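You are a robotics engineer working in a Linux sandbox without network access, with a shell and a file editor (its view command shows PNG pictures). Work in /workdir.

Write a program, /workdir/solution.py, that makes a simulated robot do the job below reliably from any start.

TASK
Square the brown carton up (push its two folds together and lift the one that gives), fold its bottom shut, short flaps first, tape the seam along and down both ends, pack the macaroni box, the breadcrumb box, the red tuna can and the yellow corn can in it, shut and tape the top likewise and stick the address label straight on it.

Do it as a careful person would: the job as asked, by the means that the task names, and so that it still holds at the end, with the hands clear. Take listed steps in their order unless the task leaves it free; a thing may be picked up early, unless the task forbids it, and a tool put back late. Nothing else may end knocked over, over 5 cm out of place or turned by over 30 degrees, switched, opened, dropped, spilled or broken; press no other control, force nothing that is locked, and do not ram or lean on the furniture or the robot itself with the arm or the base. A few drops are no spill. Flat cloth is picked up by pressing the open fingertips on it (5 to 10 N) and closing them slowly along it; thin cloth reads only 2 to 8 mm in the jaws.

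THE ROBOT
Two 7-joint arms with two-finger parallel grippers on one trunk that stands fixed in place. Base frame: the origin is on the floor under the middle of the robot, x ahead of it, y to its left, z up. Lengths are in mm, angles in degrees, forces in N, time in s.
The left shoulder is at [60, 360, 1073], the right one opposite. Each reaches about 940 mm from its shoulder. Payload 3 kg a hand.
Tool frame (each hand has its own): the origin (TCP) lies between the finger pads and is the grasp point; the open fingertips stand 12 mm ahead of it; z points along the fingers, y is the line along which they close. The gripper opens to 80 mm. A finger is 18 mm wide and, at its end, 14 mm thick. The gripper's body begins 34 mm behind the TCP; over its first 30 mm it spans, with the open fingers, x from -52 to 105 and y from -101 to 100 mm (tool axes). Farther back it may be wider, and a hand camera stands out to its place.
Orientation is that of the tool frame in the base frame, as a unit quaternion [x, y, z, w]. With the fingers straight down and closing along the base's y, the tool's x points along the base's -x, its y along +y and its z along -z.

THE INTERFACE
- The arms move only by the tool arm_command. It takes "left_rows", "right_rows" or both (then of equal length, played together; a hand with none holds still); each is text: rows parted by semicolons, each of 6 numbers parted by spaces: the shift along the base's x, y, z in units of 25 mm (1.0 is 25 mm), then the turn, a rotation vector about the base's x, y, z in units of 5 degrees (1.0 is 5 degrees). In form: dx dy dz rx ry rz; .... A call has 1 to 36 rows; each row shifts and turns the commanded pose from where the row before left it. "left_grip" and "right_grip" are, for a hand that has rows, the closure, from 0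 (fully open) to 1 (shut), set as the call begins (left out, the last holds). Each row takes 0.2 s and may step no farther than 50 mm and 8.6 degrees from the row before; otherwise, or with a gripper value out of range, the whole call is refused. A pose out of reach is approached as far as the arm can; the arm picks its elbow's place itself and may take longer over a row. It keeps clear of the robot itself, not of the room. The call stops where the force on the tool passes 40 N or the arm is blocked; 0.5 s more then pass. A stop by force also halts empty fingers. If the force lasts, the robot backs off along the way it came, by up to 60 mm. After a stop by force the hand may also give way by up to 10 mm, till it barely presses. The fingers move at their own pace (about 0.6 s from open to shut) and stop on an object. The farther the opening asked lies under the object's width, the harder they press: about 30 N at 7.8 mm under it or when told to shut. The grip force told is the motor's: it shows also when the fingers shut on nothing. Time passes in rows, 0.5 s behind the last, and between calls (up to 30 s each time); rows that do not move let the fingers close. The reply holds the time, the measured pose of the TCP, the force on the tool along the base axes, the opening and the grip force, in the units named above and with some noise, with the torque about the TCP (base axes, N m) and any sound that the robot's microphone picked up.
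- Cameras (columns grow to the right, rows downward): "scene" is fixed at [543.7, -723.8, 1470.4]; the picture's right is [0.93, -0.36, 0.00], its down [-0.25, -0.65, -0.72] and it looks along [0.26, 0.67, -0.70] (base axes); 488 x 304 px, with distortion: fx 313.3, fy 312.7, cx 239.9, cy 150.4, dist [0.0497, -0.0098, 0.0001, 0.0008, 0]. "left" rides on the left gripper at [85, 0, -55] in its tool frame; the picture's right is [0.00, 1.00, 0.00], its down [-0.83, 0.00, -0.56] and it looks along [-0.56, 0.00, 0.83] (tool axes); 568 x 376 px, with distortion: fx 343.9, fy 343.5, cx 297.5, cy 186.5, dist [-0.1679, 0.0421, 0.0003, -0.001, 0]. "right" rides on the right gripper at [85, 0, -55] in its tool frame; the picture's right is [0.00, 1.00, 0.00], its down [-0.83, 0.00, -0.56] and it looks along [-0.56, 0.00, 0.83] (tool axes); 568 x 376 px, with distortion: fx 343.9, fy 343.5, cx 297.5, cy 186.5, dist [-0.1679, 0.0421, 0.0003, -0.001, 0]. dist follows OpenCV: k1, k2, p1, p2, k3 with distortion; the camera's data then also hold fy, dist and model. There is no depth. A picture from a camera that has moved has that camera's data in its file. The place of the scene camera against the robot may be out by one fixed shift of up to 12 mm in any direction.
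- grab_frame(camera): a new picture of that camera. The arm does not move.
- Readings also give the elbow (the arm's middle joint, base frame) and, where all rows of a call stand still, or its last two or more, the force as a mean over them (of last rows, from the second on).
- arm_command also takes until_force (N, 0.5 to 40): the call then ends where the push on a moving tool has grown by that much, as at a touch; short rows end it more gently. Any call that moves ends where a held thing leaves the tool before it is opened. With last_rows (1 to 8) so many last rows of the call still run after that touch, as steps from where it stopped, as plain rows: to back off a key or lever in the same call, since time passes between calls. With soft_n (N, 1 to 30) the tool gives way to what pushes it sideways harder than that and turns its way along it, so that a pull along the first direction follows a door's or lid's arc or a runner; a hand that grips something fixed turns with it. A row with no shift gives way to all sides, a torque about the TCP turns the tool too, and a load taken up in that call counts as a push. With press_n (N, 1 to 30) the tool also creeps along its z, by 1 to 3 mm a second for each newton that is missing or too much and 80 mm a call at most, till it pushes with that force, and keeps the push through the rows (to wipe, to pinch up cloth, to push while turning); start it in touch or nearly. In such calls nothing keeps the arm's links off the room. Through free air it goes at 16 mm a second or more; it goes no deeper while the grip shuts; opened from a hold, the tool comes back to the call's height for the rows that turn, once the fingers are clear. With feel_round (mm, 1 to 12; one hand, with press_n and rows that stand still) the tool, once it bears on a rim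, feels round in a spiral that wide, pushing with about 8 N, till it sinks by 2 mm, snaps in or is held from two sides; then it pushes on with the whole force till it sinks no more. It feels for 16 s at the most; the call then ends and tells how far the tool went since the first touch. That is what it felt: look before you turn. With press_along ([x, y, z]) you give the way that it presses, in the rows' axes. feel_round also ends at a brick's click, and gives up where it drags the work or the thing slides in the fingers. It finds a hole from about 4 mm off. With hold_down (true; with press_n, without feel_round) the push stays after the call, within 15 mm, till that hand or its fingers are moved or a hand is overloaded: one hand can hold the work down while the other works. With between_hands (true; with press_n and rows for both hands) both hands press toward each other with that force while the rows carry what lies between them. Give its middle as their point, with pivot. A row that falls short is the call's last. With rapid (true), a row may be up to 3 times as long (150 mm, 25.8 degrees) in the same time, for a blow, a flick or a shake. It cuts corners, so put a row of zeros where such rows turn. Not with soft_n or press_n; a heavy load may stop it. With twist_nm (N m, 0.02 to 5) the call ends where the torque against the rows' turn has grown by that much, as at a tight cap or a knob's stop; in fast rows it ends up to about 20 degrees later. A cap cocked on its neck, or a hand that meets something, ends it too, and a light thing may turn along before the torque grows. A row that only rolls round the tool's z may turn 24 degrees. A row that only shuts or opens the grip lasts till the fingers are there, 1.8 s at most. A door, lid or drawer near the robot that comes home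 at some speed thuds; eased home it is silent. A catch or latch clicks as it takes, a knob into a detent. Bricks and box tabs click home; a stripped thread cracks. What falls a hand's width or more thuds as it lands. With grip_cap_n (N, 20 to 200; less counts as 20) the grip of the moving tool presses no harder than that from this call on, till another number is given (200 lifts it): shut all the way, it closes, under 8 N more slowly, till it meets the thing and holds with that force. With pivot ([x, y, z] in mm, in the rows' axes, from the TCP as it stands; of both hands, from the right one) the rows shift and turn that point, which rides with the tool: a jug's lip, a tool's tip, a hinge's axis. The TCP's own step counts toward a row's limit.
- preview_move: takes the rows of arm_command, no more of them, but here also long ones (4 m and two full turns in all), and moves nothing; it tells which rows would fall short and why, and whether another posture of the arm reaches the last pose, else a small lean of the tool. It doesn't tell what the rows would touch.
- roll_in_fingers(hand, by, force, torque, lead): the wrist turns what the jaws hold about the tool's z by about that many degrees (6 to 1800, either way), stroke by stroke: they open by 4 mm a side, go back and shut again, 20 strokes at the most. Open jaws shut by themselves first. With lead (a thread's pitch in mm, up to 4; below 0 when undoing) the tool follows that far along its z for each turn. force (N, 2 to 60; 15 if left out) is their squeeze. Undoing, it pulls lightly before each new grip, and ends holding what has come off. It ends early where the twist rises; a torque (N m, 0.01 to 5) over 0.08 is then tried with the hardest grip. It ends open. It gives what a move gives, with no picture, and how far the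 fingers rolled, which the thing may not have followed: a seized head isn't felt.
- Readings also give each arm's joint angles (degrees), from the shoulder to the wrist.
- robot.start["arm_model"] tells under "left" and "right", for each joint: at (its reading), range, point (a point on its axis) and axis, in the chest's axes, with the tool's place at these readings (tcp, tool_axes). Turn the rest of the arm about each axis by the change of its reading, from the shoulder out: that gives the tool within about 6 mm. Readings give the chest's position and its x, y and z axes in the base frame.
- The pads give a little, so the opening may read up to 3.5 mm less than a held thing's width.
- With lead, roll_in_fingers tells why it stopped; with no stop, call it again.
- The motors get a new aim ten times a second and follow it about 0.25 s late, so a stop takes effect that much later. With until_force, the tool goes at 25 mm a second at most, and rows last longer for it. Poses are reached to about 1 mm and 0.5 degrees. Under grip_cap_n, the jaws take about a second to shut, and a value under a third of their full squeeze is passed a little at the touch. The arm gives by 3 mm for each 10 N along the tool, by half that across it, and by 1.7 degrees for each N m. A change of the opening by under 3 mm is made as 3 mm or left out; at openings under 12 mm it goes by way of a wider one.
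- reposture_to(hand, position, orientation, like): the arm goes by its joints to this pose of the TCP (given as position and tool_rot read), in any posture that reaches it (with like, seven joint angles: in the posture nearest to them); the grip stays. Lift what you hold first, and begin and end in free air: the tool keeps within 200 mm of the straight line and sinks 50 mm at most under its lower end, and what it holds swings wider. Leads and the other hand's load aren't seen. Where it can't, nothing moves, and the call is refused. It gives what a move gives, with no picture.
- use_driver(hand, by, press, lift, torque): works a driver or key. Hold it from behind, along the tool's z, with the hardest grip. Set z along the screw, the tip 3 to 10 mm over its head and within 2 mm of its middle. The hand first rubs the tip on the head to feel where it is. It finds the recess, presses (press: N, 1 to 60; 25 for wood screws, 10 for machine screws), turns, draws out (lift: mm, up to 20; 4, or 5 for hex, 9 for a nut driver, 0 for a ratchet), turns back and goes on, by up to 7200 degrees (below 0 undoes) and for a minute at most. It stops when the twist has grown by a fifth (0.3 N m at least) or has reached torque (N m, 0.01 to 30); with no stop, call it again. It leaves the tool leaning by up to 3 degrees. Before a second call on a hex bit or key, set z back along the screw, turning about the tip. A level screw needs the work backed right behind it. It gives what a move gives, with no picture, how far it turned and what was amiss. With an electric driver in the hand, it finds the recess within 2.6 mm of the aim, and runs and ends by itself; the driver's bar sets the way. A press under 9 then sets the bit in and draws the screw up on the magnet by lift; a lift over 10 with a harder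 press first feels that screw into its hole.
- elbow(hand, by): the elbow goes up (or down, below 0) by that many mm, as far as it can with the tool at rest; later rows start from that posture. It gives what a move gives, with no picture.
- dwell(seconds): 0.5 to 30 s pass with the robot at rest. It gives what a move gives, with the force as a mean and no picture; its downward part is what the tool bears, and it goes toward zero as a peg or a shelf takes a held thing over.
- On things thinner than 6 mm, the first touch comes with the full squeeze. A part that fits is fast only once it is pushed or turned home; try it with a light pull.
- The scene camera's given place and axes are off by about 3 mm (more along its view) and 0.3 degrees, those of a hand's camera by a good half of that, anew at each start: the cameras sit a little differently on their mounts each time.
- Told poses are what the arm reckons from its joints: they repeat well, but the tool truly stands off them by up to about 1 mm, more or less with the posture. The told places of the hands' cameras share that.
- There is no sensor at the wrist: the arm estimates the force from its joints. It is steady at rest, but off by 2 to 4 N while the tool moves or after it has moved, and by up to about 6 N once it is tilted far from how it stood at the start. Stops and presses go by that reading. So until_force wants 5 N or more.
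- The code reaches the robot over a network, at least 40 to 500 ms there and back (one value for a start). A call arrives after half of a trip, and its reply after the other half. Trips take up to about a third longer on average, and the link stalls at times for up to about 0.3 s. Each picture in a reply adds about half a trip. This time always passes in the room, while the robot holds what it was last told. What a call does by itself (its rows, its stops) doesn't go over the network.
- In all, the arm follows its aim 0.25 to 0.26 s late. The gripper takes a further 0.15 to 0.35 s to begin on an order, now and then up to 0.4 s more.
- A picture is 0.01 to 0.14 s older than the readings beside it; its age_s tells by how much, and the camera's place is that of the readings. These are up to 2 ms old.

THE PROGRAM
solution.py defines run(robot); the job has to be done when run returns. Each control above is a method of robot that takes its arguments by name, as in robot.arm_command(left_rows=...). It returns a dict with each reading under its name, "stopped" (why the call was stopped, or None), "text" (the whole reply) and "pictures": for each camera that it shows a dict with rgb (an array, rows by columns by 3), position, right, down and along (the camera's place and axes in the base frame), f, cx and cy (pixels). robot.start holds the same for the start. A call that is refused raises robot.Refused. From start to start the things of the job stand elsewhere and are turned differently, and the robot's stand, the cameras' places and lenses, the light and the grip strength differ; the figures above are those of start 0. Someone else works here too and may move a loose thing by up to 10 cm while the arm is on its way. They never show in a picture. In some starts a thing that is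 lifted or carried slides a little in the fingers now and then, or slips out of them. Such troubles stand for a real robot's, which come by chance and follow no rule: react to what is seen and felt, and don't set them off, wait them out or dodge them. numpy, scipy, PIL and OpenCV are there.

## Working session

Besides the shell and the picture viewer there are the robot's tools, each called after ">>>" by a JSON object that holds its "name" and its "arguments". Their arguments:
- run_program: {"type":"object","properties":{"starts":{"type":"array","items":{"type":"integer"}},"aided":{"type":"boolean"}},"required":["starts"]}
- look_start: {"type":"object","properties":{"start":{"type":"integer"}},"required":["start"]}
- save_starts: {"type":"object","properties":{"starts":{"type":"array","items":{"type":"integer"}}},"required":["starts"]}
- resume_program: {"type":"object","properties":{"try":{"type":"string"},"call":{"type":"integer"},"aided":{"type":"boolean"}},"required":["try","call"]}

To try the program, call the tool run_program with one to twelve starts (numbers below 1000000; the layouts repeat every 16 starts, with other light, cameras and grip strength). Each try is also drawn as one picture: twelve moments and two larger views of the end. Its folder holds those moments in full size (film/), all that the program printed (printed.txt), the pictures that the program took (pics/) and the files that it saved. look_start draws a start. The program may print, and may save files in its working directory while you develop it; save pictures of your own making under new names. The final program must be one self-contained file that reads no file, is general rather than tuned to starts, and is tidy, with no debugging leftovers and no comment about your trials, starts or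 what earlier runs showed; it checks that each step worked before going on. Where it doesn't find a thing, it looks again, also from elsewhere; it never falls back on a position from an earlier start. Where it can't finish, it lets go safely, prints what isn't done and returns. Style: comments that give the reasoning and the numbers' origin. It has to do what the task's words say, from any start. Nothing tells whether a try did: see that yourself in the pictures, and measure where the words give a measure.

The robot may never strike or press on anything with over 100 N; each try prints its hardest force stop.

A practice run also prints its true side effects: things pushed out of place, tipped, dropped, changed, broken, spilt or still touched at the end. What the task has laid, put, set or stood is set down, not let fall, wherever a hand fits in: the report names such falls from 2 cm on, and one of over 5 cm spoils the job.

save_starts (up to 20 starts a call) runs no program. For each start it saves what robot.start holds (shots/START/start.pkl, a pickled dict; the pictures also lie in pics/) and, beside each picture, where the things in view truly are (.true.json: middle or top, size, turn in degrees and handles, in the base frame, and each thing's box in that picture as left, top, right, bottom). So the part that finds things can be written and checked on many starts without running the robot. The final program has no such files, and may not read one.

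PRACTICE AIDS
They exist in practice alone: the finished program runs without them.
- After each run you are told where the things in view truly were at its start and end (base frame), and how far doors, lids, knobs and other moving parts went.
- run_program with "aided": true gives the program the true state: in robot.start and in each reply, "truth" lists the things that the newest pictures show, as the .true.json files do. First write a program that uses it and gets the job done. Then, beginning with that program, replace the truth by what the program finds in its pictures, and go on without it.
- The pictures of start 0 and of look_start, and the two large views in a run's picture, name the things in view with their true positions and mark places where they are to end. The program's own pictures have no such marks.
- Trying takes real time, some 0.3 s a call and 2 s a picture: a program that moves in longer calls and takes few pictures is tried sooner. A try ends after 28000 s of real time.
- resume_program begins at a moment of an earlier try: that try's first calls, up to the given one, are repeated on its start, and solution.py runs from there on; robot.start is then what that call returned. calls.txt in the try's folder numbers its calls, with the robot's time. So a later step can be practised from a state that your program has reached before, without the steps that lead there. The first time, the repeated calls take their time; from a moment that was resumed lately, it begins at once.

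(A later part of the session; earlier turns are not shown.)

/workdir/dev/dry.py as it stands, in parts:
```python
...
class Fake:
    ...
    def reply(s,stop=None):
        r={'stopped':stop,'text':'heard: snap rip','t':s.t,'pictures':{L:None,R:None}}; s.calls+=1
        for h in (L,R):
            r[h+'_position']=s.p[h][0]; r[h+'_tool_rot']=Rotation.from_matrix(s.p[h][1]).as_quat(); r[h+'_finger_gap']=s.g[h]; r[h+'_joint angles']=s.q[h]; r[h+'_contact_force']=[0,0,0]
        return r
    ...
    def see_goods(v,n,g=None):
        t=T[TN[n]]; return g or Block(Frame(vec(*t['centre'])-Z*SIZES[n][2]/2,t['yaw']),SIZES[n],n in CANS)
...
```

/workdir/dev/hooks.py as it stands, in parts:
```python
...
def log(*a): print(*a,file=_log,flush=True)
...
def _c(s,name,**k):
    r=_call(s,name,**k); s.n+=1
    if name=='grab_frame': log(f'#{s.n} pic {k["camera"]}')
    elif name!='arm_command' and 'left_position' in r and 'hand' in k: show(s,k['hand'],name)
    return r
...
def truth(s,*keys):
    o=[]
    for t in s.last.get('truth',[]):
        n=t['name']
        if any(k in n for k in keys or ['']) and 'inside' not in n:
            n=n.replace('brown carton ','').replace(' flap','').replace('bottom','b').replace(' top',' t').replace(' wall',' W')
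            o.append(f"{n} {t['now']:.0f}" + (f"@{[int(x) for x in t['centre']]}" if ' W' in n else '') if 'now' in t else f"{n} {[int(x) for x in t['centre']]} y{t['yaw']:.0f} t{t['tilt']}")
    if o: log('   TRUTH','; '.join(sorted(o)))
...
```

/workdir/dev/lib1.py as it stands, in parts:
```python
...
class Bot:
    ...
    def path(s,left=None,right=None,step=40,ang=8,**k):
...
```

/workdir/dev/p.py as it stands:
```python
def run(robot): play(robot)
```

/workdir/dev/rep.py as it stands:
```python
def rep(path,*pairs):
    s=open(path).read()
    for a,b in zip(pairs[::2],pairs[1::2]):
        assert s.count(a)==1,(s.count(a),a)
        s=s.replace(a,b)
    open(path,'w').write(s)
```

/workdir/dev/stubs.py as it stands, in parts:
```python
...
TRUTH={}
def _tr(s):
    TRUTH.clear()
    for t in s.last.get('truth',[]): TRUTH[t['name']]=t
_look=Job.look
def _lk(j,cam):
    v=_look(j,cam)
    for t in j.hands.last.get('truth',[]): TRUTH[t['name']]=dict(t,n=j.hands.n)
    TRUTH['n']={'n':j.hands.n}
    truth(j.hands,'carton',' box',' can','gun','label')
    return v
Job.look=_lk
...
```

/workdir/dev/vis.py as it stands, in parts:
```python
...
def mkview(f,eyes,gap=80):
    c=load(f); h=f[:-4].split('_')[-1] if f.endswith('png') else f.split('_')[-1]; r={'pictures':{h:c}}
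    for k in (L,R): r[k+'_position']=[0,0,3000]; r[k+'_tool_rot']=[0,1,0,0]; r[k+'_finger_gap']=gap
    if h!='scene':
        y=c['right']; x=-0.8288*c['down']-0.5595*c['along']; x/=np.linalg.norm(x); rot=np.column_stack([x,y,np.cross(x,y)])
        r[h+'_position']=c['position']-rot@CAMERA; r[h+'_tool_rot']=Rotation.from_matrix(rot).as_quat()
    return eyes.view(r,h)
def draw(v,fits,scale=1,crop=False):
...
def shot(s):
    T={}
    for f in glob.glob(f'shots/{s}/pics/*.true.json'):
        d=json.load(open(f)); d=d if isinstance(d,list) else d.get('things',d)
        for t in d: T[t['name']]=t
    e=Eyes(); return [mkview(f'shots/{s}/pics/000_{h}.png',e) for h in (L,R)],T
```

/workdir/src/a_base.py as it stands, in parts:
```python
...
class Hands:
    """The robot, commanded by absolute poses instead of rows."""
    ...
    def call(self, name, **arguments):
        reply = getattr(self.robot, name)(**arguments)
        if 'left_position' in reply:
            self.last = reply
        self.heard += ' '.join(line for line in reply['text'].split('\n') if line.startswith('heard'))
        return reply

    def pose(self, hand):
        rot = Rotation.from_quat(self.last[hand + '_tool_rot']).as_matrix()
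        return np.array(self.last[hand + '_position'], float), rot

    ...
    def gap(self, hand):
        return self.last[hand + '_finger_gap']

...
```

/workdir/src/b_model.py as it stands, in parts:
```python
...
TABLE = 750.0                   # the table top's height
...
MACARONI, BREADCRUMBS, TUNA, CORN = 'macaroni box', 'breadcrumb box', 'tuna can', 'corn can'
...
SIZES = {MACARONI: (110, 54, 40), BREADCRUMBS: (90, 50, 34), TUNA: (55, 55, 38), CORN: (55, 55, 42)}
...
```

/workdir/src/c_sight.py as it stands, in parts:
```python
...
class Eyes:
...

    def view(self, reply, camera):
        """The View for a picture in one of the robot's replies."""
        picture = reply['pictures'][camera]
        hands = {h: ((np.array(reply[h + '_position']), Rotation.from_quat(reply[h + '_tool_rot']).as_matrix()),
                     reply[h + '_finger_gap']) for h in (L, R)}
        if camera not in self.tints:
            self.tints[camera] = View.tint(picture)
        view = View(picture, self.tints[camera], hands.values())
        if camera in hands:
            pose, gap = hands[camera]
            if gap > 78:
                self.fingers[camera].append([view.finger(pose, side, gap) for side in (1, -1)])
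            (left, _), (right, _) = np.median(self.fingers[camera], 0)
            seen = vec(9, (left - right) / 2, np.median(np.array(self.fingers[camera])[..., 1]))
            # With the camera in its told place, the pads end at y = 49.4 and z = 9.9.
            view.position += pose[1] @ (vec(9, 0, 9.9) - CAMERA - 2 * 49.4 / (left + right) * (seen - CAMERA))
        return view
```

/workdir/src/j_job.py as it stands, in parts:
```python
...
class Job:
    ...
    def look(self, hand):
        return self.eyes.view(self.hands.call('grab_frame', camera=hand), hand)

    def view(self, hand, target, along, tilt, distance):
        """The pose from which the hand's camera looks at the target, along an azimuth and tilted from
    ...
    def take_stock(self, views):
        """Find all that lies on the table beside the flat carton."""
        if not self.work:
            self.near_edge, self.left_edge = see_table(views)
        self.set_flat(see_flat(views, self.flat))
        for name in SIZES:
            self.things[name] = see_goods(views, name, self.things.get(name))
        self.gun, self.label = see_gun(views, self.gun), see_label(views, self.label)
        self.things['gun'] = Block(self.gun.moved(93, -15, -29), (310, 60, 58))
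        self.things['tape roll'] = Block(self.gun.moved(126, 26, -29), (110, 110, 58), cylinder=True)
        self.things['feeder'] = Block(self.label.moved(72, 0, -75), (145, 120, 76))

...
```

>>> {"name": "run_program", "arguments": {"starts": [2,4,7,8,12,15], "aided": true}}

```text
start 2: the program ran to its end; ended at 4 s after 5 calls; force stops 0; side effects: none; picture: runs/032_start2/film.png
truly, at the start (base frame, mm): brown carton middle [688.0, -141.0, 752.0], turned -74.0 degrees; macaroni box middle [721.0, 25.0, 770.0], turned 3.0 degrees; brown carton inside top [646.0, -153.0, 828.0], turned -74.0 degrees; breadcrumb box middle [924.0, -219.0, 767.0], turned 150.0 degrees; red tuna can middle [631.0, 216.0, 769.0], turned 33.0 degrees; yellow corn can middle [762.0, 115.0, 771.0], turned -27.0 degrees; address label middle [879.0, 51.0, 825.0], turned -105.0 degrees; brown carton back bottom flap middle [646.0, -310.0, 761.0], turned to 0.0 degrees (shut 90.0, open 0.0); brown carton front bottom flap middle [603.0, -166.0, 752.0], turned to 0.0 degrees (shut 90.0, open 0.0); brown carton left bottom flap middle [597.0, -131.0, 758.0], turned to 0.0 degrees (shut 90.0, open 0.0); brown carton right bottom flap middle [659.0, -342.0, 754.0], turned to -0.0 degrees (shut 90.0, open 0.0); brown carton back wall middle [731.0, -284.0, 761.0], turned to 178.0 degrees (shut 90.0, open 0.0); brown carton left wall middle [678.0, -107.0, 758.0], turned to 2.0 degrees (shut 90.0, open 0.0); brown carton right wall middle [741.0, -318.0, 754.0], turned to 2.0 degrees (shut 90.0, open 0.0); label feeder middle [904.0, 44.0, 787.0], turned -105.0 degrees; brown carton back top flap middle [816.0, -259.0, 761.0], turned to 0.0 degrees (shut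 90.0, open 0.0)
truly, at the end (base frame, mm): brown carton middle [688.0, -141.0, 752.0], turned -74.0 degrees; macaroni box middle [721.0, 25.0, 770.0], turned 3.0 degrees; brown carton inside top [646.0, -153.0, 828.0], turned -74.0 degrees; breadcrumb box middle [924.0, -219.0, 767.0], turned 150.0 degrees; red tuna can middle [631.0, 216.0, 769.0], turned 33.0 degrees; yellow corn can middle [762.0, 115.0, 771.0], turned -27.0 degrees; address label middle [879.0, 51.0, 825.0], turned -105.0 degrees; brown carton back bottom flap middle [646.0, -310.0, 761.0], turned to 0.0 degrees (shut 90.0, open 0.0); brown carton right bottom flap middle [659.0, -342.0, 754.0], turned to -0.0 degrees (shut 90.0, open 0.0); brown carton back wall middle [731.0, -284.0, 761.0], turned to 178.0 degrees (shut 90.0, open 0.0); brown carton right wall middle [741.0, -318.0, 754.0], turned to 2.0 degrees (shut 90.0, open 0.0); red tape gun middle [776.0, -485.0, 779.0], turned 14.0 degrees; brown carton front bottom flap middle [603.0, -166.0, 752.0], turned to 0.0 degrees (shut 90.0, open 0.0); brown carton left bottom flap middle [597.0, -131.0, 758.0], turned to 0.0 degrees (shut 90.0, open 0.0); brown carton back top flap middle [816.0, -259.0, 761.0], turned to 0.0 degrees (shut 90.0, open 0.0)
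truly, parts that move: brown carton back bottom flap turns from 90 (shut) to 0 (open) degrees: 0 at the start, 0 to 0 on the way, 0 at the end; brown carton front bottom flap turns from 90 (shut) to 0 (open) degrees: 0 at the start, 0 to 0 on the way, 0 at the end; brown carton left bottom flap turns from 90 (shut) to 0 (open) degrees: 0 at the start, 0 to 0 on the way, 0 at the end; brown carton right bottom flap turns from 90 (shut) to 0 (open) degrees: -0 at the start, -0 to -0 on the way, -0 at the end; brown carton back wall turns from 90 (shut) to 0 (open) degrees: 178 at the start, 178 to 178 on the way, 178 at the end; brown carton left wall turns from 90 (shut) to 0 (open) degrees: 2 at the start, 2 to 2 on the way, 2 at the end; brown carton right wall turns from 90 (shut) to 0 (open) degrees: 2 at the start, 2 to 2 on the way, 2 at the end; brown carton back top flap turns from 90 (shut) to 0 (open) degrees: 0 at the start, 0 to 0 on the way, 0 at the end
FAILED make room for the carton 'left_position'

start 4: the program ran to its end; ended at 4 s after 5 calls; force stops 0; side effects: none; picture: runs/032_start4/film.png
truly, at the start (base frame, mm): macaroni box middle [924.0, -263.0, 770.0], turned -142.0 degrees; brown carton inside top [678.0, -325.0, 828.0], turned -90.0 degrees; breadcrumb box middle [924.0, -450.0, 767.0], turned 175.0 degrees; red tuna can middle [765.0, -9.0, 769.0], turned 10.0 degrees; yellow corn can middle [605.0, -130.0, 771.0], turned -32.0 degrees; address label middle [848.0, -55.0, 825.0], turned -90.0 degrees; brown carton back bottom flap middle [634.0, -475.0, 761.0], turned to 0.0 degrees (shut 90.0, open 0.0); brown carton front bottom flap middle [634.0, -325.0, 752.0], turned to 0.0 degrees (shut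 90.0, open 0.0); brown carton right bottom flap middle [638.0, -510.0, 754.0], turned to -0.0 degrees (shut 90.0, open 0.0); brown carton left bottom flap middle [638.0, -290.0, 758.0], turned to 0.0 degrees (shut 90.0, open 0.0); brown carton back wall middle [723.0, -475.0, 761.0], turned to 178.0 degrees (shut 90.0, open 0.0); brown carton left wall middle [723.0, -290.0, 758.0], turned to 2.0 degrees (shut 90.0, open 0.0)
truly, at the end (base frame, mm): brown carton middle [723.0, -325.0, 752.0], turned -90.0 degrees; macaroni box middle [924.0, -263.0, 770.0], turned -142.0 degrees; brown carton inside top [678.0, -325.0, 828.0], turned -90.0 degrees; breadcrumb box middle [924.0, -450.0, 767.0], turned 175.0 degrees; red tuna can middle [765.0, -9.0, 769.0], turned 10.0 degrees; yellow corn can middle [605.0, -130.0, 771.0], turned -32.0 degrees; address label middle [848.0, -55.0, 825.0], turned -90.0 degrees; brown carton back bottom flap middle [634.0, -475.0, 761.0], turned to 0.0 degrees (shut 90.0, open 0.0); brown carton front bottom flap middle [634.0, -325.0, 752.0], turned to 0.0 degrees (shut 90.0, open 0.0); brown carton left bottom flap middle [638.0, -290.0, 758.0], turned to 0.0 degrees (shut 90.0, open 0.0); brown carton back wall middle [723.0, -475.0, 761.0], turned to 178.0 degrees (shut 90.0, open 0.0); brown carton left wall middle [723.0, -290.0, 758.0], turned to 2.0 degrees (shut 90.0, open 0.0); brown carton left top flap middle [808.0, -290.0, 758.0], turned to 0.0 degrees (shut 90.0, open 0.0); brown carton back top flap middle [812.0, -475.0, 761.0], turned to 0.0 degrees (shut 90.0, open 0.0); brown carton front top flap middle [812.0, -325.0, 752.0], turned to 0.0 degrees (shut 90.0, open 0.0)
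truly, parts that move: brown carton back bottom flap turns from 90 (shut) to 0 (open) degrees: 0 at the start, 0 to 0 on the way, 0 at the end; brown carton front bottom flap turns from 90 (shut) to 0 (open) degrees: 0 at the start, 0 to 0 on the way, 0 at the end; brown carton right bottom flap turns from 90 (shut) to 0 (open) degrees: -0 at the start, -0 to -0 on the way, -0 at the end; brown carton left bottom flap turns from 90 (shut) to 0 (open) degrees: 0 at the start, 0 to 0 on the way, 0 at the end; brown carton back wall turns from 90 (shut) to 0 (open) degrees: 178 at the start, 178 to 178 on the way, 178 at the end; brown carton left wall turns from 90 (shut) to 0 (open) degrees: 2 at the start, 2 to 2 on the way, 2 at the end; brown carton left top flap turns from 90 (shut) to 0 (open) degrees: 0 at the start, 0 to 0 on the way, 0 at the end; brown carton back top flap turns from 90 (shut) to 0 (open) degrees: 0 at the start, 0 to 0 on the way, 0 at the end
FAILED make room for the carton 'left_position'

start 7: the program ran to its end; ended at 3 s after 5 calls; force stops 0; side effects: none; picture: runs/032_start7/film.png
truly, at the start (base frame, mm): brown carton middle [735.0, -298.0, 752.0], turned -92.0 degrees; macaroni box middle [924.0, -172.0, 770.0], turned -70.0 degrees; brown carton inside top [690.0, -297.0, 828.0], turned -92.0 degrees; breadcrumb box middle [925.0, -388.0, 767.0], turned 1.0 degrees; red tuna can middle [634.0, -107.0, 769.0], turned 131.0 degrees; yellow corn can middle [668.0, 37.0, 771.0], turned -89.0 degrees; address label middle [839.0, -7.0, 825.0], turned -85.0 degrees; brown carton back bottom flap middle [641.0, -445.0, 761.0], turned to 0.0 degrees (shut 90.0, open 0.0); brown carton right bottom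 flap middle [644.0, -480.0, 754.0], turned to -0.0 degrees (shut 90.0, open 0.0); label feeder middle [865.0, -5.0, 787.0], turned -85.0 degrees; brown carton front bottom flap middle [646.0, -295.0, 752.0], turned to 0.0 degrees (shut 90.0, open 0.0); brown carton left bottom flap middle [651.0, -260.0, 758.0], turned to 0.0 degrees (shut 90.0, open 0.0); brown carton back wall middle [730.0, -448.0, 761.0], turned to 178.0 degrees (shut 90.0, open 0.0); brown carton left wall middle [736.0, -263.0, 758.0], turned to 2.0 degrees (shut 90.0, open 0.0); brown carton back top flap middle [819.0, -451.0, 761.0], turned to 0.0 degrees (shut 90.0, open 0.0); red tape gun middle [751.0, -632.0, 779.0], turned 17.0 degrees
truly, at the end (base frame, mm): brown carton middle [735.0, -298.0, 752.0], turned -92.0 degrees; macaroni box middle [924.0, -172.0, 770.0], turned -70.0 degrees; brown carton inside top [690.0, -297.0, 828.0], turned -92.0 degrees; breadcrumb box middle [925.0, -388.0, 767.0], turned 1.0 degrees; red tuna can middle [634.0, -107.0, 769.0], turned 131.0 degrees; yellow corn can middle [668.0, 37.0, 771.0], turned -89.0 degrees; address label middle [839.0, -7.0, 825.0], turned -85.0 degrees; brown carton back bottom flap middle [641.0, -445.0, 761.0], turned to 0.0 degrees (shut 90.0, open 0.0); brown carton front bottom flap middle [646.0, -295.0, 752.0], turned to 0.0 degrees (shut 90.0, open 0.0); brown carton left bottom flap middle [651.0, -260.0, 758.0], turned to 0.0 degrees (shut 90.0, open 0.0); brown carton back wall middle [730.0, -448.0, 761.0], turned to 178.0 degrees (shut 90.0, open 0.0); brown carton left wall middle [736.0, -263.0, 758.0], turned to 2.0 degrees (shut 90.0, open 0.0); brown carton back top flap middle [819.0, -451.0, 761.0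], turned to 0.0 degrees (shut 90.0, open 0.0)
truly, parts that move: brown carton back bottom flap turns from 90 (shut) to 0 (open) degrees: 0 at the start, 0 to 0 on the way, 0 at the end; brown carton right bottom flap turns from 90 (shut) to 0 (open) degrees: -0 at the start, -0 to -0 on the way, -0 at the end; brown carton front bottom flap turns from 90 (shut) to 0 (open) degrees: 0 at the start, 0 to 0 on the way, 0 at the end; brown carton left bottom flap turns from 90 (shut) to 0 (open) degrees: 0 at the start, 0 to 0 on the way, 0 at the end; brown carton back wall turns from 90 (shut) to 0 (open) degrees: 178 at the start, 178 to 178 on the way, 178 at the end; brown carton left wall turns from 90 (shut) to 0 (open) degrees: 2 at the start, 2 to 2 on the way, 2 at the end; brown carton back top flap turns from 90 (shut) to 0 (open) degrees: 0 at the start, 0 to 0 on the way, 0 at the end
FAILED make room for the carton 'left_position'

start 8: the program ran to its end; ended at 5 s after 5 calls; force stops 0; side effects: none; picture: runs/032_start8/film.png
truly, at the start (base frame, mm): brown carton middle [706.0, -48.0, 752.0], turned -94.0 degrees; macaroni box middle [913.0, -88.0, 770.0], turned 174.0 degrees; brown carton inside top [661.0, -44.0, 828.0], turned -94.0 degrees; breadcrumb box middle [882.0, -182.0, 767.0], turned 9.0 degrees; red tuna can middle [649.0, 137.0, 769.0], turned 130.0 degrees; yellow corn can middle [915.0, 127.0, 771.0], turned 164.0 degrees; address label middle [756.0, 235.0, 825.0], turned -74.0 degrees; label feeder middle [781.0, 242.0, 787.0], turned -74.0 degrees; brown carton left bottom flap middle [624.0, -6.0, 758.0], turned to 0.0 degrees (shut 90.0, open 0.0); brown carton back bottom flap middle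 [606.0, -190.0, 761.0], turned to 0.0 degrees (shut 90.0, open 0.0); brown carton right bottom flap middle [607.0, -226.0, 754.0], turned to -0.0 degrees (shut 90.0, open 0.0); brown carton left wall middle [708.0, -13.0, 758.0], turned to 2.0 degrees (shut 90.0, open 0.0); brown carton front bottom flap middle [617.0, -41.0, 752.0], turned to 0.0 degrees (shut 90.0, open 0.0); brown carton back wall middle [694.0, -197.0, 761.0], turned to 178.0 degrees (shut 90.0, open 0.0); brown carton right wall middle [692.0, -232.0, 754.0], turned to 2.0 degrees (shut 90.0, open 0.0); brown carton left top flap middle [793.0, -19.0, 758.0], turned to 0.0 degrees (shut 90.0, open 0.0)
truly, at the end (base frame, mm): macaroni box middle [913.0, -88.0, 770.0], turned 174.0 degrees; brown carton inside top [661.0, -44.0, 828.0], turned -94.0 degrees; breadcrumb box middle [882.0, -182.0, 767.0], turned 9.0 degrees; red tuna can middle [649.0, 137.0, 769.0], turned 130.0 degrees; yellow corn can middle [915.0, 127.0, 771.0], turned 164.0 degrees; address label middle [756.0, 235.0, 825.0], turned -74.0 degrees; brown carton left bottom flap middle [624.0, -6.0, 758.0], turned to 0.0 degrees (shut 90.0, open 0.0); brown carton right bottom flap middle [607.0, -226.0, 754.0], turned to -0.0 degrees (shut 90.0, open 0.0); brown carton back bottom flap middle [606.0, -190.0, 761.0], turned to 0.0 degrees (shut 90.0, open 0.0); brown carton right wall middle [692.0, -232.0, 754.0], turned to 2.0 degrees (shut 90.0, open 0.0); brown carton front bottom flap middle [617.0, -41.0, 752.0], turned to 0.0 degrees (shut 90.0, open 0.0); brown carton back wall middle [694.0, -197.0, 761.0], turned to 178.0 degrees (shut 90.0, open 0.0); red tape gun middle [809.0, -371.0, 779.0], turned 6.0 degrees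; brown carton left wall middle [708.0, -13.0, 758.0], turned to 2.0 degrees (shut 90.0, open 0.0); brown carton right top flap middle [776.0, -239.0, 754.0], turned to -0.0 degrees (shut 90.0, open 0.0)
truly, parts that move: brown carton left bottom flap turns from 90 (shut) to 0 (open) degrees: 0 at the start, 0 to 0 on the way, 0 at the end; brown carton back bottom flap turns from 90 (shut) to 0 (open) degrees: 0 at the start, 0 to 0 on the way, 0 at the end; brown carton right bottom flap turns from 90 (shut) to 0 (open) degrees: -0 at the start, -0 to -0 on the way, -0 at the end; brown carton left wall turns from 90 (shut) to 0 (open) degrees: 2 at the start, 2 to 2 on the way, 2 at the end; brown carton front bottom flap turns from 90 (shut) to 0 (open) degrees: 0 at the start, 0 to 0 on the way, 0 at the end; brown carton back wall turns from 90 (shut) to 0 (open) degrees: 178 at the start, 178 to 178 on the way, 178 at the end; brown carton right wall turns from 90 (shut) to 0 (open) degrees: 2 at the start, 2 to 2 on the way, 2 at the end; brown carton left top flap turns from 90 (shut) to 0 (open) degrees: 0 at the start, 0 to 0 on the way, 0 at the end
FAILED make room for the carton 'left_position'

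start 12: the program ran to its end; ended at 3 s after 5 calls; force stops 0; side effects: none; picture: runs/032_start12/film.png
truly, at the start (base frame, mm): brown carton middle [709.0, -301.0, 752.0], turned -71.0 degrees; macaroni box middle [929.0, -192.0, 770.0], turned -105.0 degrees; brown carton inside top [667.0, -316.0, 828.0], turned -71.0 degrees; breadcrumb box middle [927.0, -381.0, 767.0], turned -129.0 degrees; red tuna can middle [639.0, -111.0, 769.0], turned 110.0 degrees; yellow corn can middle [671.0, 27.0, 771.0], turned -119.0 degrees; address label middle [875.0, -5.0, 825.0], turned -88.0 degrees; brown carton left bottom flap middle [618.0, -296.0, 758.0], turned to 0.0 degrees (shut 90.0, open 0.0); brown carton front bottom flap middle [626.0, -330.0, 752.0], turned to 0.0 degrees (shut 90.0, open 0.0); brown carton back bottom flap middle [675.0, -472.0, 761.0], turned to 0.0 degrees (shut 90.0, open 0.0); brown carton right bottom flap middle [690.0, -504.0, 754.0], turned to -0.0 degrees (shut 90.0, open 0.0); brown carton left wall middle [698.0, -268.0, 758.0], turned to 2.0 degrees (shut 90.0, open 0.0); label feeder middle [901.0, -4.0, 787.0], turned -88.0 degrees; brown carton back wall middle [759.0, -443.0, 761.0], turned to 178.0 degrees (shut 90.0, open 0.0)
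truly, at the end (base frame, mm): brown carton middle [709.0, -301.0, 752.0], turned -71.0 degrees; macaroni box middle [929.0, -192.0, 770.0], turned -105.0 degrees; brown carton inside top [667.0, -316.0, 828.0], turned -71.0 degrees; breadcrumb box middle [927.0, -381.0, 767.0], turned -129.0 degrees; red tuna can middle [639.0, -111.0, 769.0], turned 110.0 degrees; yellow corn can middle [671.0, 27.0, 771.0], turned -119.0 degrees; address label middle [875.0, -5.0, 825.0], turned -88.0 degrees; brown carton left bottom flap middle [618.0, -296.0, 758.0], turned to 0.0 degrees (shut 90.0, open 0.0); brown carton front bottom flap middle [626.0, -330.0, 752.0], turned to 0.0 degrees (shut 90.0, open 0.0); brown carton back bottom flap middle [675.0, -472.0, 761.0], turned to 0.0 degrees (shut 90.0, open 0.0); brown carton left wall middle [698.0, -268.0, 758.0], turned to 2.0 degrees (shut 90.0, open 0.0); brown carton back wall middle [759.0, -443.0, 761.0], turned to 178.0 degrees (shut 90.0, open 0.0); brown carton left top flap middle [778.0, -240.0, 758.0], turned to 0.0 degrees (shut 90.0, open 0.0); brown carton front top flap middle [793.0, -272.0, 752.0], turned to 0.0 degrees (shut 90.0, open 0.0); brown carton back top flap middle [843.0, -413.0, 761.0], turned to 0.0 degrees (shut 90.0, open 0.0)
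truly, parts that move: brown carton left bottom flap turns from 90 (shut) to 0 (open) degrees: 0 at the start, 0 to 0 on the way, 0 at the end; brown carton front bottom flap turns from 90 (shut) to 0 (open) degrees: 0 at the start, 0 to 0 on the way, 0 at the end; brown carton back bottom flap turns from 90 (shut) to 0 (open) degrees: 0 at the start, 0 to 0 on the way, 0 at the end; brown carton right bottom flap turns from 90 (shut) to 0 (open) degrees: -0 at the start, -0 to -0 on the way, -0 at the end; brown carton left wall turns from 90 (shut) to 0 (open) degrees: 2 at the start, 2 to 2 on the way, 2 at the end; brown carton back wall turns from 90 (shut) to 0 (open) degrees: 178 at the start, 178 to 178 on the way, 178 at the end; brown carton left top flap turns from 90 (shut) to 0 (open) degrees: 0 at the start, 0 to 0 on the way, 0 at the end; brown carton front top flap turns from 90 (shut) to 0 (open) degrees: 0 at the start, 0 to 0 on the way, 0 at the end
FAILED make room for the carton 'left_position'

start 15: the program ran to its end; ended at 4 s after 5 calls; force stops 0; side effects: none; picture: runs/032_start15/film.png
truly, at the start (base frame, mm): brown carton middle [711.0, -248.0, 752.0], turned -105.0 degrees; macaroni box middle [895.0, -99.0, 770.0], turned -86.0 degrees; brown carton inside top [668.0, -237.0, 828.0], turned -105.0 degrees; breadcrumb box middle [905.0, -251.0, 767.0], turned -78.0 degrees; red tuna can middle [766.0, -46.0, 769.0], turned 28.0 degrees; yellow corn can middle [737.0, 47.0, 771.0], turned 3.0 degrees; address label middle [878.0, 40.0, 825.0], turned -83.0 degrees; brown carton back bottom flap middle [587.0, -370.0, 761.0], turned to 0.0 degrees (shut 90.0, open 0.0); brown carton right bottom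 flap middle [582.0, -405.0, 754.0], turned to -0.0 degrees (shut 90.0, open 0.0); brown carton front bottom flap middle [625.0, -225.0, 752.0], turned to 0.0 degrees (shut 90.0, open 0.0); brown carton left bottom flap middle [638.0, -193.0, 758.0], turned to 0.0 degrees (shut 90.0, open 0.0); brown carton back wall middle [673.0, -393.0, 761.0], turned to 178.0 degrees (shut 90.0, open 0.0); brown carton left wall middle [720.0, -214.0, 758.0], turned to 2.0 degrees (shut 90.0, open 0.0); brown carton back top flap middle [759.0, -416.0, 761.0], turned to 0.0 degrees (shut 90.0, open 0.0)
truly, at the end (base frame, mm): brown carton middle [711.0, -248.0, 752.0], turned -105.0 degrees; macaroni box middle [895.0, -99.0, 770.0], turned -86.0 degrees; brown carton inside top [668.0, -237.0, 828.0], turned -105.0 degrees; breadcrumb box middle [905.0, -251.0, 767.0], turned -78.0 degrees; red tuna can middle [766.0, -46.0, 769.0], turned 28.0 degrees; yellow corn can middle [737.0, 47.0, 771.0], turned 3.0 degrees; address label middle [878.0, 40.0, 825.0], turned -83.0 degrees; brown carton back bottom flap middle [587.0, -370.0, 761.0], turned to 0.0 degrees (shut 90.0, open 0.0); brown carton back wall middle [673.0, -393.0, 761.0], turned to 178.0 degrees (shut 90.0, open 0.0); brown carton back top flap middle [759.0, -416.0, 761.0], turned to 0.0 degrees (shut 90.0, open 0.0); brown carton front bottom flap middle [625.0, -225.0, 752.0], turned to 0.0 degrees (shut 90.0, open 0.0); brown carton left bottom flap middle [638.0, -193.0, 758.0], turned to 0.0 degrees (shut 90.0, open 0.0); brown carton left wall middle [720.0, -214.0, 758.0], turned to 2.0 degrees (shut 90.0, open 0.0); brown carton front top flap middle [797.0, -271.0, 752.0], turned to 0.0 degrees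 (shut 90.0, open 0.0)
truly, parts that move: brown carton back bottom flap turns from 90 (shut) to 0 (open) degrees: 0 at the start, 0 to 0 on the way, 0 at the end; brown carton right bottom flap turns from 90 (shut) to 0 (open) degrees: -0 at the start, -0 to -0 on the way, -0 at the end; brown carton front bottom flap turns from 90 (shut) to 0 (open) degrees: 0 at the start, 0 to 0 on the way, 0 at the end; brown carton left bottom flap turns from 90 (shut) to 0 (open) degrees: 0 at the start, 0 to 0 on the way, 0 at the end; brown carton back wall turns from 90 (shut) to 0 (open) degrees: 178 at the start, 178 to 178 on the way, 178 at the end; brown carton left wall turns from 90 (shut) to 0 (open) degrees: 2 at the start, 2 to 2 on the way, 2 at the end; brown carton back top flap turns from 90 (shut) to 0 (open) degrees: 0 at the start, 0 to 0 on the way, 0 at the end; brown carton front top flap turns from 90 (shut) to 0 (open) degrees: 0 at the start, 0 to 0 on the way, 0 at the end
FAILED make room for the carton 'left_position'
```

```bash
cd /workdir && cat > /tmp/e.py <<'EOF'
import sys; sys.path.insert(0,'dev')
from rep import rep
rep('src/j_job.py',"""        return self.eyes.view(self.hands.call('grab_frame', camera=hand), hand)""","""        return self.eyes.view(self.hands.call('grab_frame', camera=hand)['pictures'][hand], hand, self.hands)""")
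rep('src/c_sight.py','''    def view(self, reply, camera):
        """The View for a picture in one of the robot's replies."""
        picture = reply['pictures'][camera]
        hands = {h: ((np.array(reply[h + '_position']), Rotation.from_quat(reply[h + '_tool_rot']).as_matrix()),
                     reply[h + '_finger_gap']) for h in (L, R)}
''','''    def view(self, picture, camera, hands):
        hands = {h: (hands.pose(h), hands.gap(h)) for h in (L, R)}
''')
rep('dev/vis.py',"    return eyes.view(r,h)","    H=Hands.__new__(Hands); H.last=r\n    return eyes.view(c,h,H)")
rep('dev/stubs.py',"""    v=_look(j,cam)
    for t in j.hands.last.get('truth',[]): TRUTH[t['name']]=dict(t,n=j.hands.n)
    TRUTH['n']={'n':j.hands.n}
    truth(j.hands,'carton',' box',' can','gun','label')
""","""    v=_look(j,cam)
    for t in j.hands.shot.get('truth',[]): TRUTH[t['name']]=dict(t,n=j.hands.n)
    TRUTH['n']={'n':j.hands.n}
    truth(j.hands,'carton',' box',' can','gun','label')
""")
rep('dev/hooks.py',"""    if name=='grab_frame': log(f'#{s.n} pic {k["camera"]}')""","""    if name=='grab_frame': log(f'#{s.n} pic {k["camera"]}'); s.shot=r""","for t in s.last.get('truth',[]):\n        n=t","for t in s.shot.get('truth',[]):\n        n=t")
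EOF
python3 /tmp/e.py; tail -12 runs/032_start2/log.txt | cut -c1-200; dev/b p.py; grep -n "truth" /tmp/src_old/* dev/hooks.py | head
```

```text
    views += [self.look(h) for h in which]
              ~~~~~~~~~^^^
  File "solution.py", line 1458, in _lk
    v=_look(j,cam)
  File "solution.py", line 757, in look
    return self.eyes.view(self.hands.call('grab_frame', camera=hand), hand)
           ~~~~~~~~~~~~~~^^^^^^^^^^^^^^^^^^^^^^^^^^^^^^^^^^^^^^^^^^^^^^^^^^
  File "solution.py", line 570, in view
    hands = {h: ((np.array(reply[h + '_position']), Rotation.from_quat(reply[h + '_tool_rot']).as_matrix()),
                           ~~~~~^^^^^^^^^^^^^^^^^
KeyError: 'left_position'

dev/hooks.py:31:def truth(s,*keys):
dev/hooks.py:33:    for t in s.shot.get('truth',[]):
dev/hooks.py:40:    p=s.look(cam); truth(s,*(keys or ['carton'])); return p
dev/hooks.py:47:    for t in s.last.get('truth',[]):
```

>>> {"name": "run_program", "arguments": {"starts": [12], "aided": true}}

```text
start 12: the program ran to its end; ended at 129 s after 80 calls; force stops 0; side effects: none; picture: runs/033_start12/film.png
truly, at the start (base frame, mm): brown carton middle [709.0, -301.0, 752.0], turned -71.0 degrees; macaroni box middle [929.0, -192.0, 770.0], turned -105.0 degrees; brown carton inside top [667.0, -316.0, 828.0], turned -71.0 degrees; breadcrumb box middle [927.0, -381.0, 767.0], turned -129.0 degrees; red tuna can middle [639.0, -111.0, 769.0], turned 110.0 degrees; yellow corn can middle [671.0, 27.0, 771.0], turned -119.0 degrees; address label middle [875.0, -5.0, 825.0], turned -88.0 degrees; brown carton left bottom flap middle [618.0, -296.0, 758.0], turned to 0.0 degrees (shut 90.0, open 0.0); brown carton front bottom flap middle [626.0, -330.0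, 752.0], turned to 0.0 degrees (shut 90.0, open 0.0); brown carton back bottom flap middle [675.0, -472.0, 761.0], turned to 0.0 degrees (shut 90.0, open 0.0); brown carton right bottom flap middle [690.0, -504.0, 754.0], turned to -0.0 degrees (shut 90.0, open 0.0); brown carton left wall middle [698.0, -268.0, 758.0], turned to 2.0 degrees (shut 90.0, open 0.0); label feeder middle [901.0, -4.0, 787.0], turned -88.0 degrees; brown carton back wall middle [759.0, -443.0, 761.0], turned to 178.0 degrees (shut 90.0, open 0.0)
truly, at the end (base frame, mm): brown carton middle [666.0, -272.0, 752.0], turned -89.0 degrees; macaroni box middle [822.0, -332.0, 804.0], turned -88.0 degrees; brown carton inside top [621.0, -273.0, 828.0], turned -89.0 degrees; breadcrumb box middle [823.0, -331.0, 767.0], turned 90.0 degrees; red tuna can middle [583.0, 56.0, 769.0], turned 110.0 degrees; yellow corn can middle [671.0, 27.0, 771.0], turned -119.0 degrees; address label middle [875.0, -5.0, 825.0], turned -88.0 degrees; brown carton left bottom flap middle [580.0, -239.0, 758.0], turned to 0.0 degrees (shut 90.0, open 0.0); brown carton left wall middle [665.0, -237.0, 758.0], turned to 2.0 degrees (shut 90.0, open 0.0); brown carton front bottom flap middle [577.0, -274.0, 752.0], turned to 0.1 degrees (shut 90.0, open 0.0); brown carton left top flap middle [750.0, -235.0, 758.0], turned to 0.0 degrees (shut 90.0, open 0.0); brown carton front top flap middle [755.0, -270.0, 752.0], turned to 0.1 degrees (shut 90.0, open 0.0); brown carton back bottom flap middle [580.0, -424.0, 761.0], turned to 0.0 degrees (shut 90.0, open 0.0); brown carton back wall middle [669.0, -422.0, 761.0], turned to 178.0 degrees (shut 90.0, open 0.0)
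truly, parts that move: brown carton left bottom flap turns from 90 (shut) to 0 (open) degrees: 0 at the start, 0 to 0 on the way, 0 at the end; brown carton front bottom flap turns from 90 (shut) to 0 (open) degrees: 0 at the start, 0 to 0.1 on the way, 0.1 at the end; brown carton back bottom flap turns from 90 (shut) to 0 (open) degrees: 0 at the start, 0 to 0 on the way, 0 at the end; brown carton right bottom flap turns from 90 (shut) to 0 (open) degrees: -0 at the start, -0 to -0 on the way, -0 at the end; brown carton left wall turns from 90 (shut) to 0 (open) degrees: 2 at the start, 2 to 2 on the way, 2 at the end; brown carton back wall turns from 90 (shut) to 0 (open) degrees: 178 at the start, 178 to 178 on the way, 178 at the end; brown carton left top flap turns from 90 (shut) to 0 (open) degrees: 0 at the start, 0 to 0 on the way, 0 at the end; brown carton front top flap turns from 90 (shut) to 0 (open) degrees: 0 at the start, 0 to 0.1 on the way, 0.1 at the end
FAILED make room for the carton did not see the breadcrumb box
```

```bash
cd /workdir && grep -v TRUTH runs/033_start12/log.txt | grep -v '^ ' | sed 's/ T [-0-9. ]* g/ g/; s/ q .*//; s/  */ /g' | cut -c1-120 | grep -v "travel_al\|from_abov" | head -150; ls runs/033_start12/pics/*.png | wc -l
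```

```text
STEP 0 make room for the carton
#2 pic left
#3 pic right
SEE flat [ 731.7 -370.3 750. ] y19.0 q0.98/0.98/495 ERR [-1.7 1.6 0. ] 0.0
SEE goods maca [ 924.7 -190. 750. ] y74.4 q0.92/1.00/48 ERR [-4.3 2. 0. ] -0.6
SEE goods brea [ 921.3 -378. 750. ] y50.5 q0.77/1.00/77 ERR [-5.7 3. 0. ] -0.5
SEE goods tuna [ 636.7 -109.7 750. ] y30.7 q1.00/1.00/99 ERR [-2.3 1.3 0. ] 0.0
SEE goods corn [667.9 28.3 750. ] y-14.0 q0.98/1.00/55 ERR [-3.1 1.3 0. ] 0.0
SEE gun [ 692.6 -676.6 779. ] y8.0 q0.88/0.83/106 
SEE label [816.2 -5.2 825. ] y1.6 q0.98/1.00/92 ERR [-1.8 1.8 0. ] -0.4
#5 pic left
SEE goods tuna [ 639.2 -109.8 750. ] y44.4 q1.00/1.00/86 ERR [0.2 1.2 0. ] 0.0
#6 t9 l pick:857 e0.6/0.1 639.1 -109.2 816.8 F 0.9 -0.3 0.8 g71.1
#7 t11 l pick:858 e0.3/0.1 639.1 -109.8 782.3 F 0.1 0.0 0.6 g71.1
#8 t13 l pick:858 e0.4/0.2 639.2 -109.7 782.4 F 0.1 0.1 0.6 g54.6
#9 t14 l pick:859 e0.8/0.1 638.6 -109.4 869.7 F 0.5 1.1 -1.1 g54.6
#10 pic left
#11 t16 l set_down:868 e1.0/0.2 581.7 57.6 807.7 F -0.7 0.7 -1.6 g54.6
#12 t19 l set_down:869 e0.7/0.2 582.6 57.2 782.4 F -0.9 0.8 1.9 g54.6
#13 t20 l set_down:871 e0.1/0.0 582.7 57.2 782.4 F -0.8 0.9 1.8 g69.6
#14 t21 l set_down:872 e0.3/0.0 582.5 56.9 852.1 F -0.9 0.3 -0.7 g69.6
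#16 pic left
#17 pic right
SEE flat [ 732.1 -370.8 750. ] y19.2 q0.98/0.99/506 ERR [-1.3 1.1 0. ] 0.2
SEE goods maca [ 924.8 -190.3 750. ] y74.2 q0.92/1.00/51 ERR [-4.2 1.7 0. ] -0.8
SEE goods brea [ 921.2 -378.6 750. ] y51.7 q0.79/1.00/75 ERR [-5.8 2.4 0. ] 0.7
SEE goods tuna [581.9 56. 750. ] y1.3 q0.98/1.00/54 ERR [-1.1 0. 0. ] 0.0
SEE goods corn [668.2 28.2 750. ] y-42.1 q0.96/0.98/54 ERR [-2.8 1.2 0. ] 0.0
SEE gun [ 693.4 -677.2 779. ] y8.1 q0.87/0.83/106 
SEE label [816.7 -5.6 825. ] y1.8 q0.99/1.00/92 ERR [-1.4 1.4 0. ] -0.2
#19 pic right
SEE flat [ 732. -370.9 750. ] y19.1 q0.98/1.00/357 ERR [-1.4 1. 0. ] 0.1
#20 t30 r slide_fla:995 e1.0/0.2 732.4 -370.5 792.8 F -4.3 1.7 1.4 g80.1
#21 t32 r slide_fla:996 e12.7/0.3 732.1 -370.8 774.7 F -1.6 0.2 0.3 g80.1
#22 t35 r slide_fla:999 e5.2/0.5 665.2 -347.0 774.4 F -2.8 -3.0 7.6 g80.1
#23 t36 r slide_fla:1001 e0.8/0.5 663.5 -345.2 799.1 F -1.8 0.2 -1.0 g80.1
#25 pic left
#26 pic right
SEE flat [ 668.7 -348. 750. ] y2.7 q0.99/0.99/521 ERR [-1.2 0.9 0. ] -0.3
SEE goods maca [ 925.7 -190.5 750. ] y75.2 q0.98/1.00/46 ERR [-3.3 1.5 0. ] 0.2
SEE goods brea [ 921.1 -378.7 750. ] y50.7 q0.96/1.00/76 ERR [-5.9 2.3 0. ] -0.3
SEE goods tuna [581.6 55.4 750. ] y-1.1 q0.96/1.00/54 ERR [-1.4 -0.6 0. ] 0.0
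SEE goods corn [668.1 27.6 750. ] y-36.4 q0.98/0.98/56 ERR [-2.9 0.6 0. ] 0.0
SEE gun [ 693.2 -677.2 779. ] y8.1 q0.87/0.82/105 
SEE label [816.7 -5.6 825. ] y1.7 q0.98/1.00/92 ERR [-1.3 1.4 0. ] -0.3
#28 pic right
SEE flat [ 668.1 -348.3 750. ] y3.1 q1.00/1.00/369 ERR [-1.8 0.6 0. ] 0.1
#29 t43 r slide_fla:995 e0.7/0.2 668.4 -347.8 792.4 F -2.9 -0.2 -0.2 g80.1
#30 t45 r slide_fla:996 e12.5/0.2 668.2 -348.2 774.5 F -2.0 2.6 -0.7 g80.1
#31 t46 r slide_fla:999 e5.5/0.6 665.7 -346.7 774.5 F -1.1 -0.5 8.7 g80.1
#32 t47 r slide_fla:1001 e0.7/0.4 663.4 -345.3 799.3 F -1.5 0.3 0.4 g80.1
#34 pic left
#35 pic right
SEE flat [ 666.2 -346.2 750. ] y0.7 q0.91/0.99/509 ERR [-1.1 0.8 0. ] -0.3
SEE goods maca [ 925.2 -190.8 750. ] y74.7 q0.98/1.00/48 ERR [-3.8 1.2 0. ] -0.3
SEE goods brea [ 921.2 -379.3 750. ] y51.1 q0.95/1.00/75 ERR [-5.8 1.7 0. ] 0.1
SEE goods tuna [581.7 55.6 750. ] y-0.2 q0.98/1.00/54 ERR [-1.3 -0.4 0. ] 0.0
SEE goods corn [668.1 27.7 750. ] y-8.0 q0.96/0.98/56 ERR [-2.9 0.7 0. ] 0.0
SEE gun [ 693.3 -677.4 779. ] y8.0 q0.88/0.83/106 
SEE label [816.7 -5.8 825. ] y1.6 q0.97/1.00/92 ERR [-1.4 1.2 0. ] -0.4
#37 pic right
SEE goods brea [ 925.2 -380. 750. ] y50.9 q0.98/1.00/117 ERR [-1.8 1. 0. ] -0.1
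#38 t57 r pick:857 e3.6/0.4 905.9 -396.9 804.1 F -2.9 2.5 -0.4 g66.0
#39 t59 r pick:858 e2.1/0.3 921.2 -382.6 776.9 F -2.3 1.3 -0.9 g66.0
#40 t61 r pick:858 e2.1/0.4 921.5 -382.9 776.8 F -1.7 -0.2 1.6 g50.1
#41 t63 r pick:859 e3.2/0.3 887.9 -415.5 849.1 F -1.1 -0.3 -2.0 g50.1
#42 pic right
#43 t70 r set_down:868 e2.6/0.6 824.6 -325.2 801.2 F -3.1 2.7 -1.2 g50.1
#44 t72 r set_down:869 e1.2/0.2 823.3 -325.8 778.5 F -2.4 -1.2 1.3 g50.1
#45 t73 r set_down:871 e1.0/0.5 823.6 -325.8 778.3 F -1.9 0.4 0.1 g64.2
#46 t75 r set_down:872 e11.8/0.4 826.8 -293.0 826.8 F -2.2 1.2 -0.6 g64.2
#48 pic left
#49 pic right
SEE flat [ 665.8 -346.1 750. ] y0.9 q0.92/1.00/516 ERR [-1.5 0.9 0. ] -0.1
SEE goods maca [ 925.6 -190.5 750. ] y74.2 q0.95/1.00/44 ERR [-3.4 1.5 0. ] -0.8
SEE goods brea [ 821.7 -330.4 750. ] y91.4 q0.88/1.00/84 ERR [-1.3 0.6 0. ] 1.4
SEE goods tuna [581.3 55.8 750. ] y-1.8 q0.96/1.00/54 ERR [-1.7 -0.2 0. ] 0.0
SEE goods corn [667.6 27.4 750. ] y-0.3 q0.98/0.98/47 ERR [-3.4 0.4 0. ] 0.0
SEE gun [ 693.4 -677.2 779. ] y8.1 q0.87/0.83/107 
SEE label [816.6 -6.3 825. ] y2.0 q0.99/1.00/88 ERR [-1.4 0.7 0. ] 0.0
#51 pic right
SEE goods maca [ 927.2 -190.4 750. ] y74.0 q0.93/0.94/124 ERR [-1.8 1.6 0. ] -1.0
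#52 t88 r pull_near:928 e0.4/0.3 921.6 -191.5 816.9 F -4.0 -1.7 -1.6 g0.0
#53 t91 r pull_near:930 e2.7/0.5 859.6 -208.2 804.3 F -2.8 1.4 3.6 g0.0
#54 t93 r pull_near:932 e0.9/0.3 810.0 -218.3 873.6 F -2.1 -1.0 -2.3 g0.0
#55 t94 r pull_near:933 e0.6/0.2 810.0 -218.3 873.9 F -1.2 -1.6 -2.0 g79.8
#56 pic right
SEE goods maca [ 884.7 -201.4 750. ] y74.0 q0.96/0.98/121 ERR [-1.3 1.6 0. ] -1.0
#59 pic right
SEE goods maca [ 885. -201.9 750. ] y74.9 q1.00/1.00/142 ERR [-1. 1.1 0. ] -0.1
#60 t105 r pick:857 e0.3/0.5 877.0 -217.7 814.2 F -1.0 1.0 -1.1 g69.9
#61 t107 r pick:858 e0.8/0.4 883.5 -203.9 782.8 F -0.3 0.9 0.9 g69.9
#62 t109 r pick:858 e0.7/0.3 883.9 -204.0 782.8 F -0.3 1.2 -0.3 g54.6
#63 t111 r pick:859 e1.4/0.4 868.8 -234.0 861.8 F 0.3 2.2 -3.1 g54.6
#64 pic right
#65 t113 r set_down:868 e0.5/0.2 821.2 -332.8 841.6 F -2.0 0.8 -4.7 g54.6
#66 t114 r set_down:869 e0.5/0.3 821.5 -333.4 816.7 F -1.4 2.8 0.3 g54.6
#67 t116 r set_down:871 e0.7/0.3 821.3 -333.1 815.7 F -1.1 2.0 0.2 g67.5
#68 t117 r set_down:872 e1.0/0.3 816.0 -361.6 879.2 F -2.0 1.8 0.0 g67.5
#70 pic left
#71 pic right
SEE flat [ 665.9 -345.9 750. ] y0.8 q0.88/0.99/507 ERR [-1.4 1.1 0. ] -0.2
SEE goods maca [ 818.7 -330.7 784. ] y91.6 q0.99/1.00/104 ERR [-3.3 1.3 0. ] -0.4
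SEE goods brea NOT did not see the breadcrumb box
#73 pic left
#74 pic right
SEE flat [ 665.6 -345.9 750. ] y0.9 q0.90/0.99/979 ERR [-1.7 1.1 0. ] -0.1
SEE goods maca [ 818.8 -330.7 784. ] y91.9 q0.99/1.00/204 ERR [-3.2 1.3 0. ] -0.1
SEE goods brea NOT did not see the breadcrumb box
#76 pic left
#77 pic right
SEE flat [ 665.4 -346. 750. ] y1.0 q0.90/0.99/1364 ERR [-1.9 1. 0. ] -0.0
SEE goods maca [ 818.7 -330.5 784. ] y91.9 q0.98/1.00/259 ERR [-3.3 1.5 0. ] -0.1
SEE goods brea NOT did not see the breadcrumb box
Traceback (most recent call last):
<run_path>.NotSeen: did not see the breadcrumb box

32
```

```bash
cd /workdir && cat > /tmp/e.py <<'EOF'
import sys; sys.path.insert(0,'dev')
from rep import rep
rep('src/j_job.py',"""        for name in SIZES:
            self.things[name] = see_goods(views, name, self.things.get(name))
""","""        for name in SIZES:
            hidden = name == BREADCRUMBS and self.things[MACARONI].origin[2] > TABLE + 10
            if not hidden:
                self.things[name] = see_goods(views, name, self.things.get(name))
""")
EOF
python3 /tmp/e.py; dev/b p.py; cat > dev/s <<'EOF'
#!/bin/bash
# s run [from-pattern] : short log
f=$(ls -d /workdir/runs/$1*)/log.txt
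grep -v TRUTH $f | grep -v '^ ' | sed 's/ T [-0-9. ]* g/ g/; s/ q [-0-9 ]*/ /; s/  */ /g; s/\.[0-9] / /g' | cut -c1-${W:-150}
EOF
chmod +x dev/s
```

```text
(no output)
```

>>> {"name": "run_program", "arguments": {"starts": [12], "aided": true}}

```text
start 12: the program ran to its end; ended at 78 s after 50 calls; force stops 0; side effects: none; picture: runs/034_start12/film.png
truly, at the start (base frame, mm): brown carton middle [709.0, -301.0, 752.0], turned -71.0 degrees; macaroni box middle [929.0, -192.0, 770.0], turned -105.0 degrees; brown carton inside top [667.0, -316.0, 828.0], turned -71.0 degrees; breadcrumb box middle [927.0, -381.0, 767.0], turned -129.0 degrees; red tuna can middle [639.0, -111.0, 769.0], turned 110.0 degrees; yellow corn can middle [671.0, 27.0, 771.0], turned -119.0 degrees; address label middle [875.0, -5.0, 825.0], turned -88.0 degrees; brown carton left bottom flap middle [618.0, -296.0, 758.0], turned to 0.0 degrees (shut 90.0, open 0.0); brown carton front bottom flap middle [626.0, -330.0, 752.0], turned to 0.0 degrees (shut 90.0, open 0.0); brown carton back bottom flap middle [675.0, -472.0, 761.0], turned to 0.0 degrees (shut 90.0, open 0.0); brown carton right bottom flap middle [690.0, -504.0, 754.0], turned to -0.0 degrees (shut 90.0, open 0.0); brown carton left wall middle [698.0, -268.0, 758.0], turned to 2.0 degrees (shut 90.0, open 0.0); label feeder middle [901.0, -4.0, 787.0], turned -88.0 degrees; brown carton back wall middle [759.0, -443.0, 761.0], turned to 178.0 degrees (shut 90.0, open 0.0)
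truly, at the end (base frame, mm): brown carton middle [665.0, -272.0, 752.0], turned -89.0 degrees; macaroni box middle [929.0, -192.0, 770.0], turned -105.0 degrees; brown carton inside top [621.0, -273.0, 828.0], turned -89.0 degrees; breadcrumb box middle [824.0, -331.0, 767.0], turned 90.0 degrees; red tuna can middle [584.0, 54.0, 769.0], turned 110.0 degrees; yellow corn can middle [671.0, 27.0, 771.0], turned -119.0 degrees; address label middle [875.0, -5.0, 825.0], turned -88.0 degrees; brown carton front top flap middle [754.0, -270.0, 752.0], turned to 0.0 degrees (shut 90.0, open 0.0); brown carton left top flap middle [749.0, -235.0, 758.0], turned to 0.0 degrees (shut 90.0, open 0.0); brown carton back top flap middle [758.0, -420.0, 761.0], turned to 0.0 degrees (shut 90.0, open 0.0); brown carton left wall middle [665.0, -237.0, 758.0], turned to 2.0 degrees (shut 90.0, open 0.0); brown carton back wall middle [669.0, -422.0, 761.0], turned to 178.0 degrees (shut 90.0, open 0.0); brown carton left bottom flap middle [580.0, -239.0, 758.0], turned to 0.0 degrees (shut 90.0, open 0.0); brown carton front bottom flap middle [577.0, -274.0, 752.0], turned to 0.1 degrees (shut 90.0, open 0.0); leaflet middle [1093.0, -390.0, 883.0], turned -91.0 degrees; brown carton back bottom flap middle [580.0, -424.0, 761.0], turned to 0.0 degrees (shut 90.0, open 0.0)
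truly, parts that move: brown carton left bottom flap turns from 90 (shut) to 0 (open) degrees: 0 at the start, 0 to 0 on the way, 0 at the end; brown carton front bottom flap turns from 90 (shut) to 0 (open) degrees: 0 at the start, 0 to 0.1 on the way, 0.1 at the end; brown carton back bottom flap turns from 90 (shut) to 0 (open) degrees: 0 at the start, 0 to 0 on the way, 0 at the end; brown carton right bottom flap turns from 90 (shut) to 0 (open) degrees: -0 at the start, -0 to -0 on the way, -0 at the end; brown carton left wall turns from 90 (shut) to 0 (open) degrees: 2 at the start, 2 to 2 on the way, 2 at the end; brown carton back wall turns from 90 (shut) to 0 (open) degrees: 178 at the start, 178 to 178 on the way, 178 at the end; brown carton left top flap turns from 90 (shut) to 0 (open) degrees: 0 at the start, 0 to 0 on the way, 0 at the end; brown carton front top flap turns from 90 (shut) to 0 (open) degrees: 0 at the start, 0 to 0 on the way, 0 at the end
FAILED make room for the carton a pose was out of reach
```

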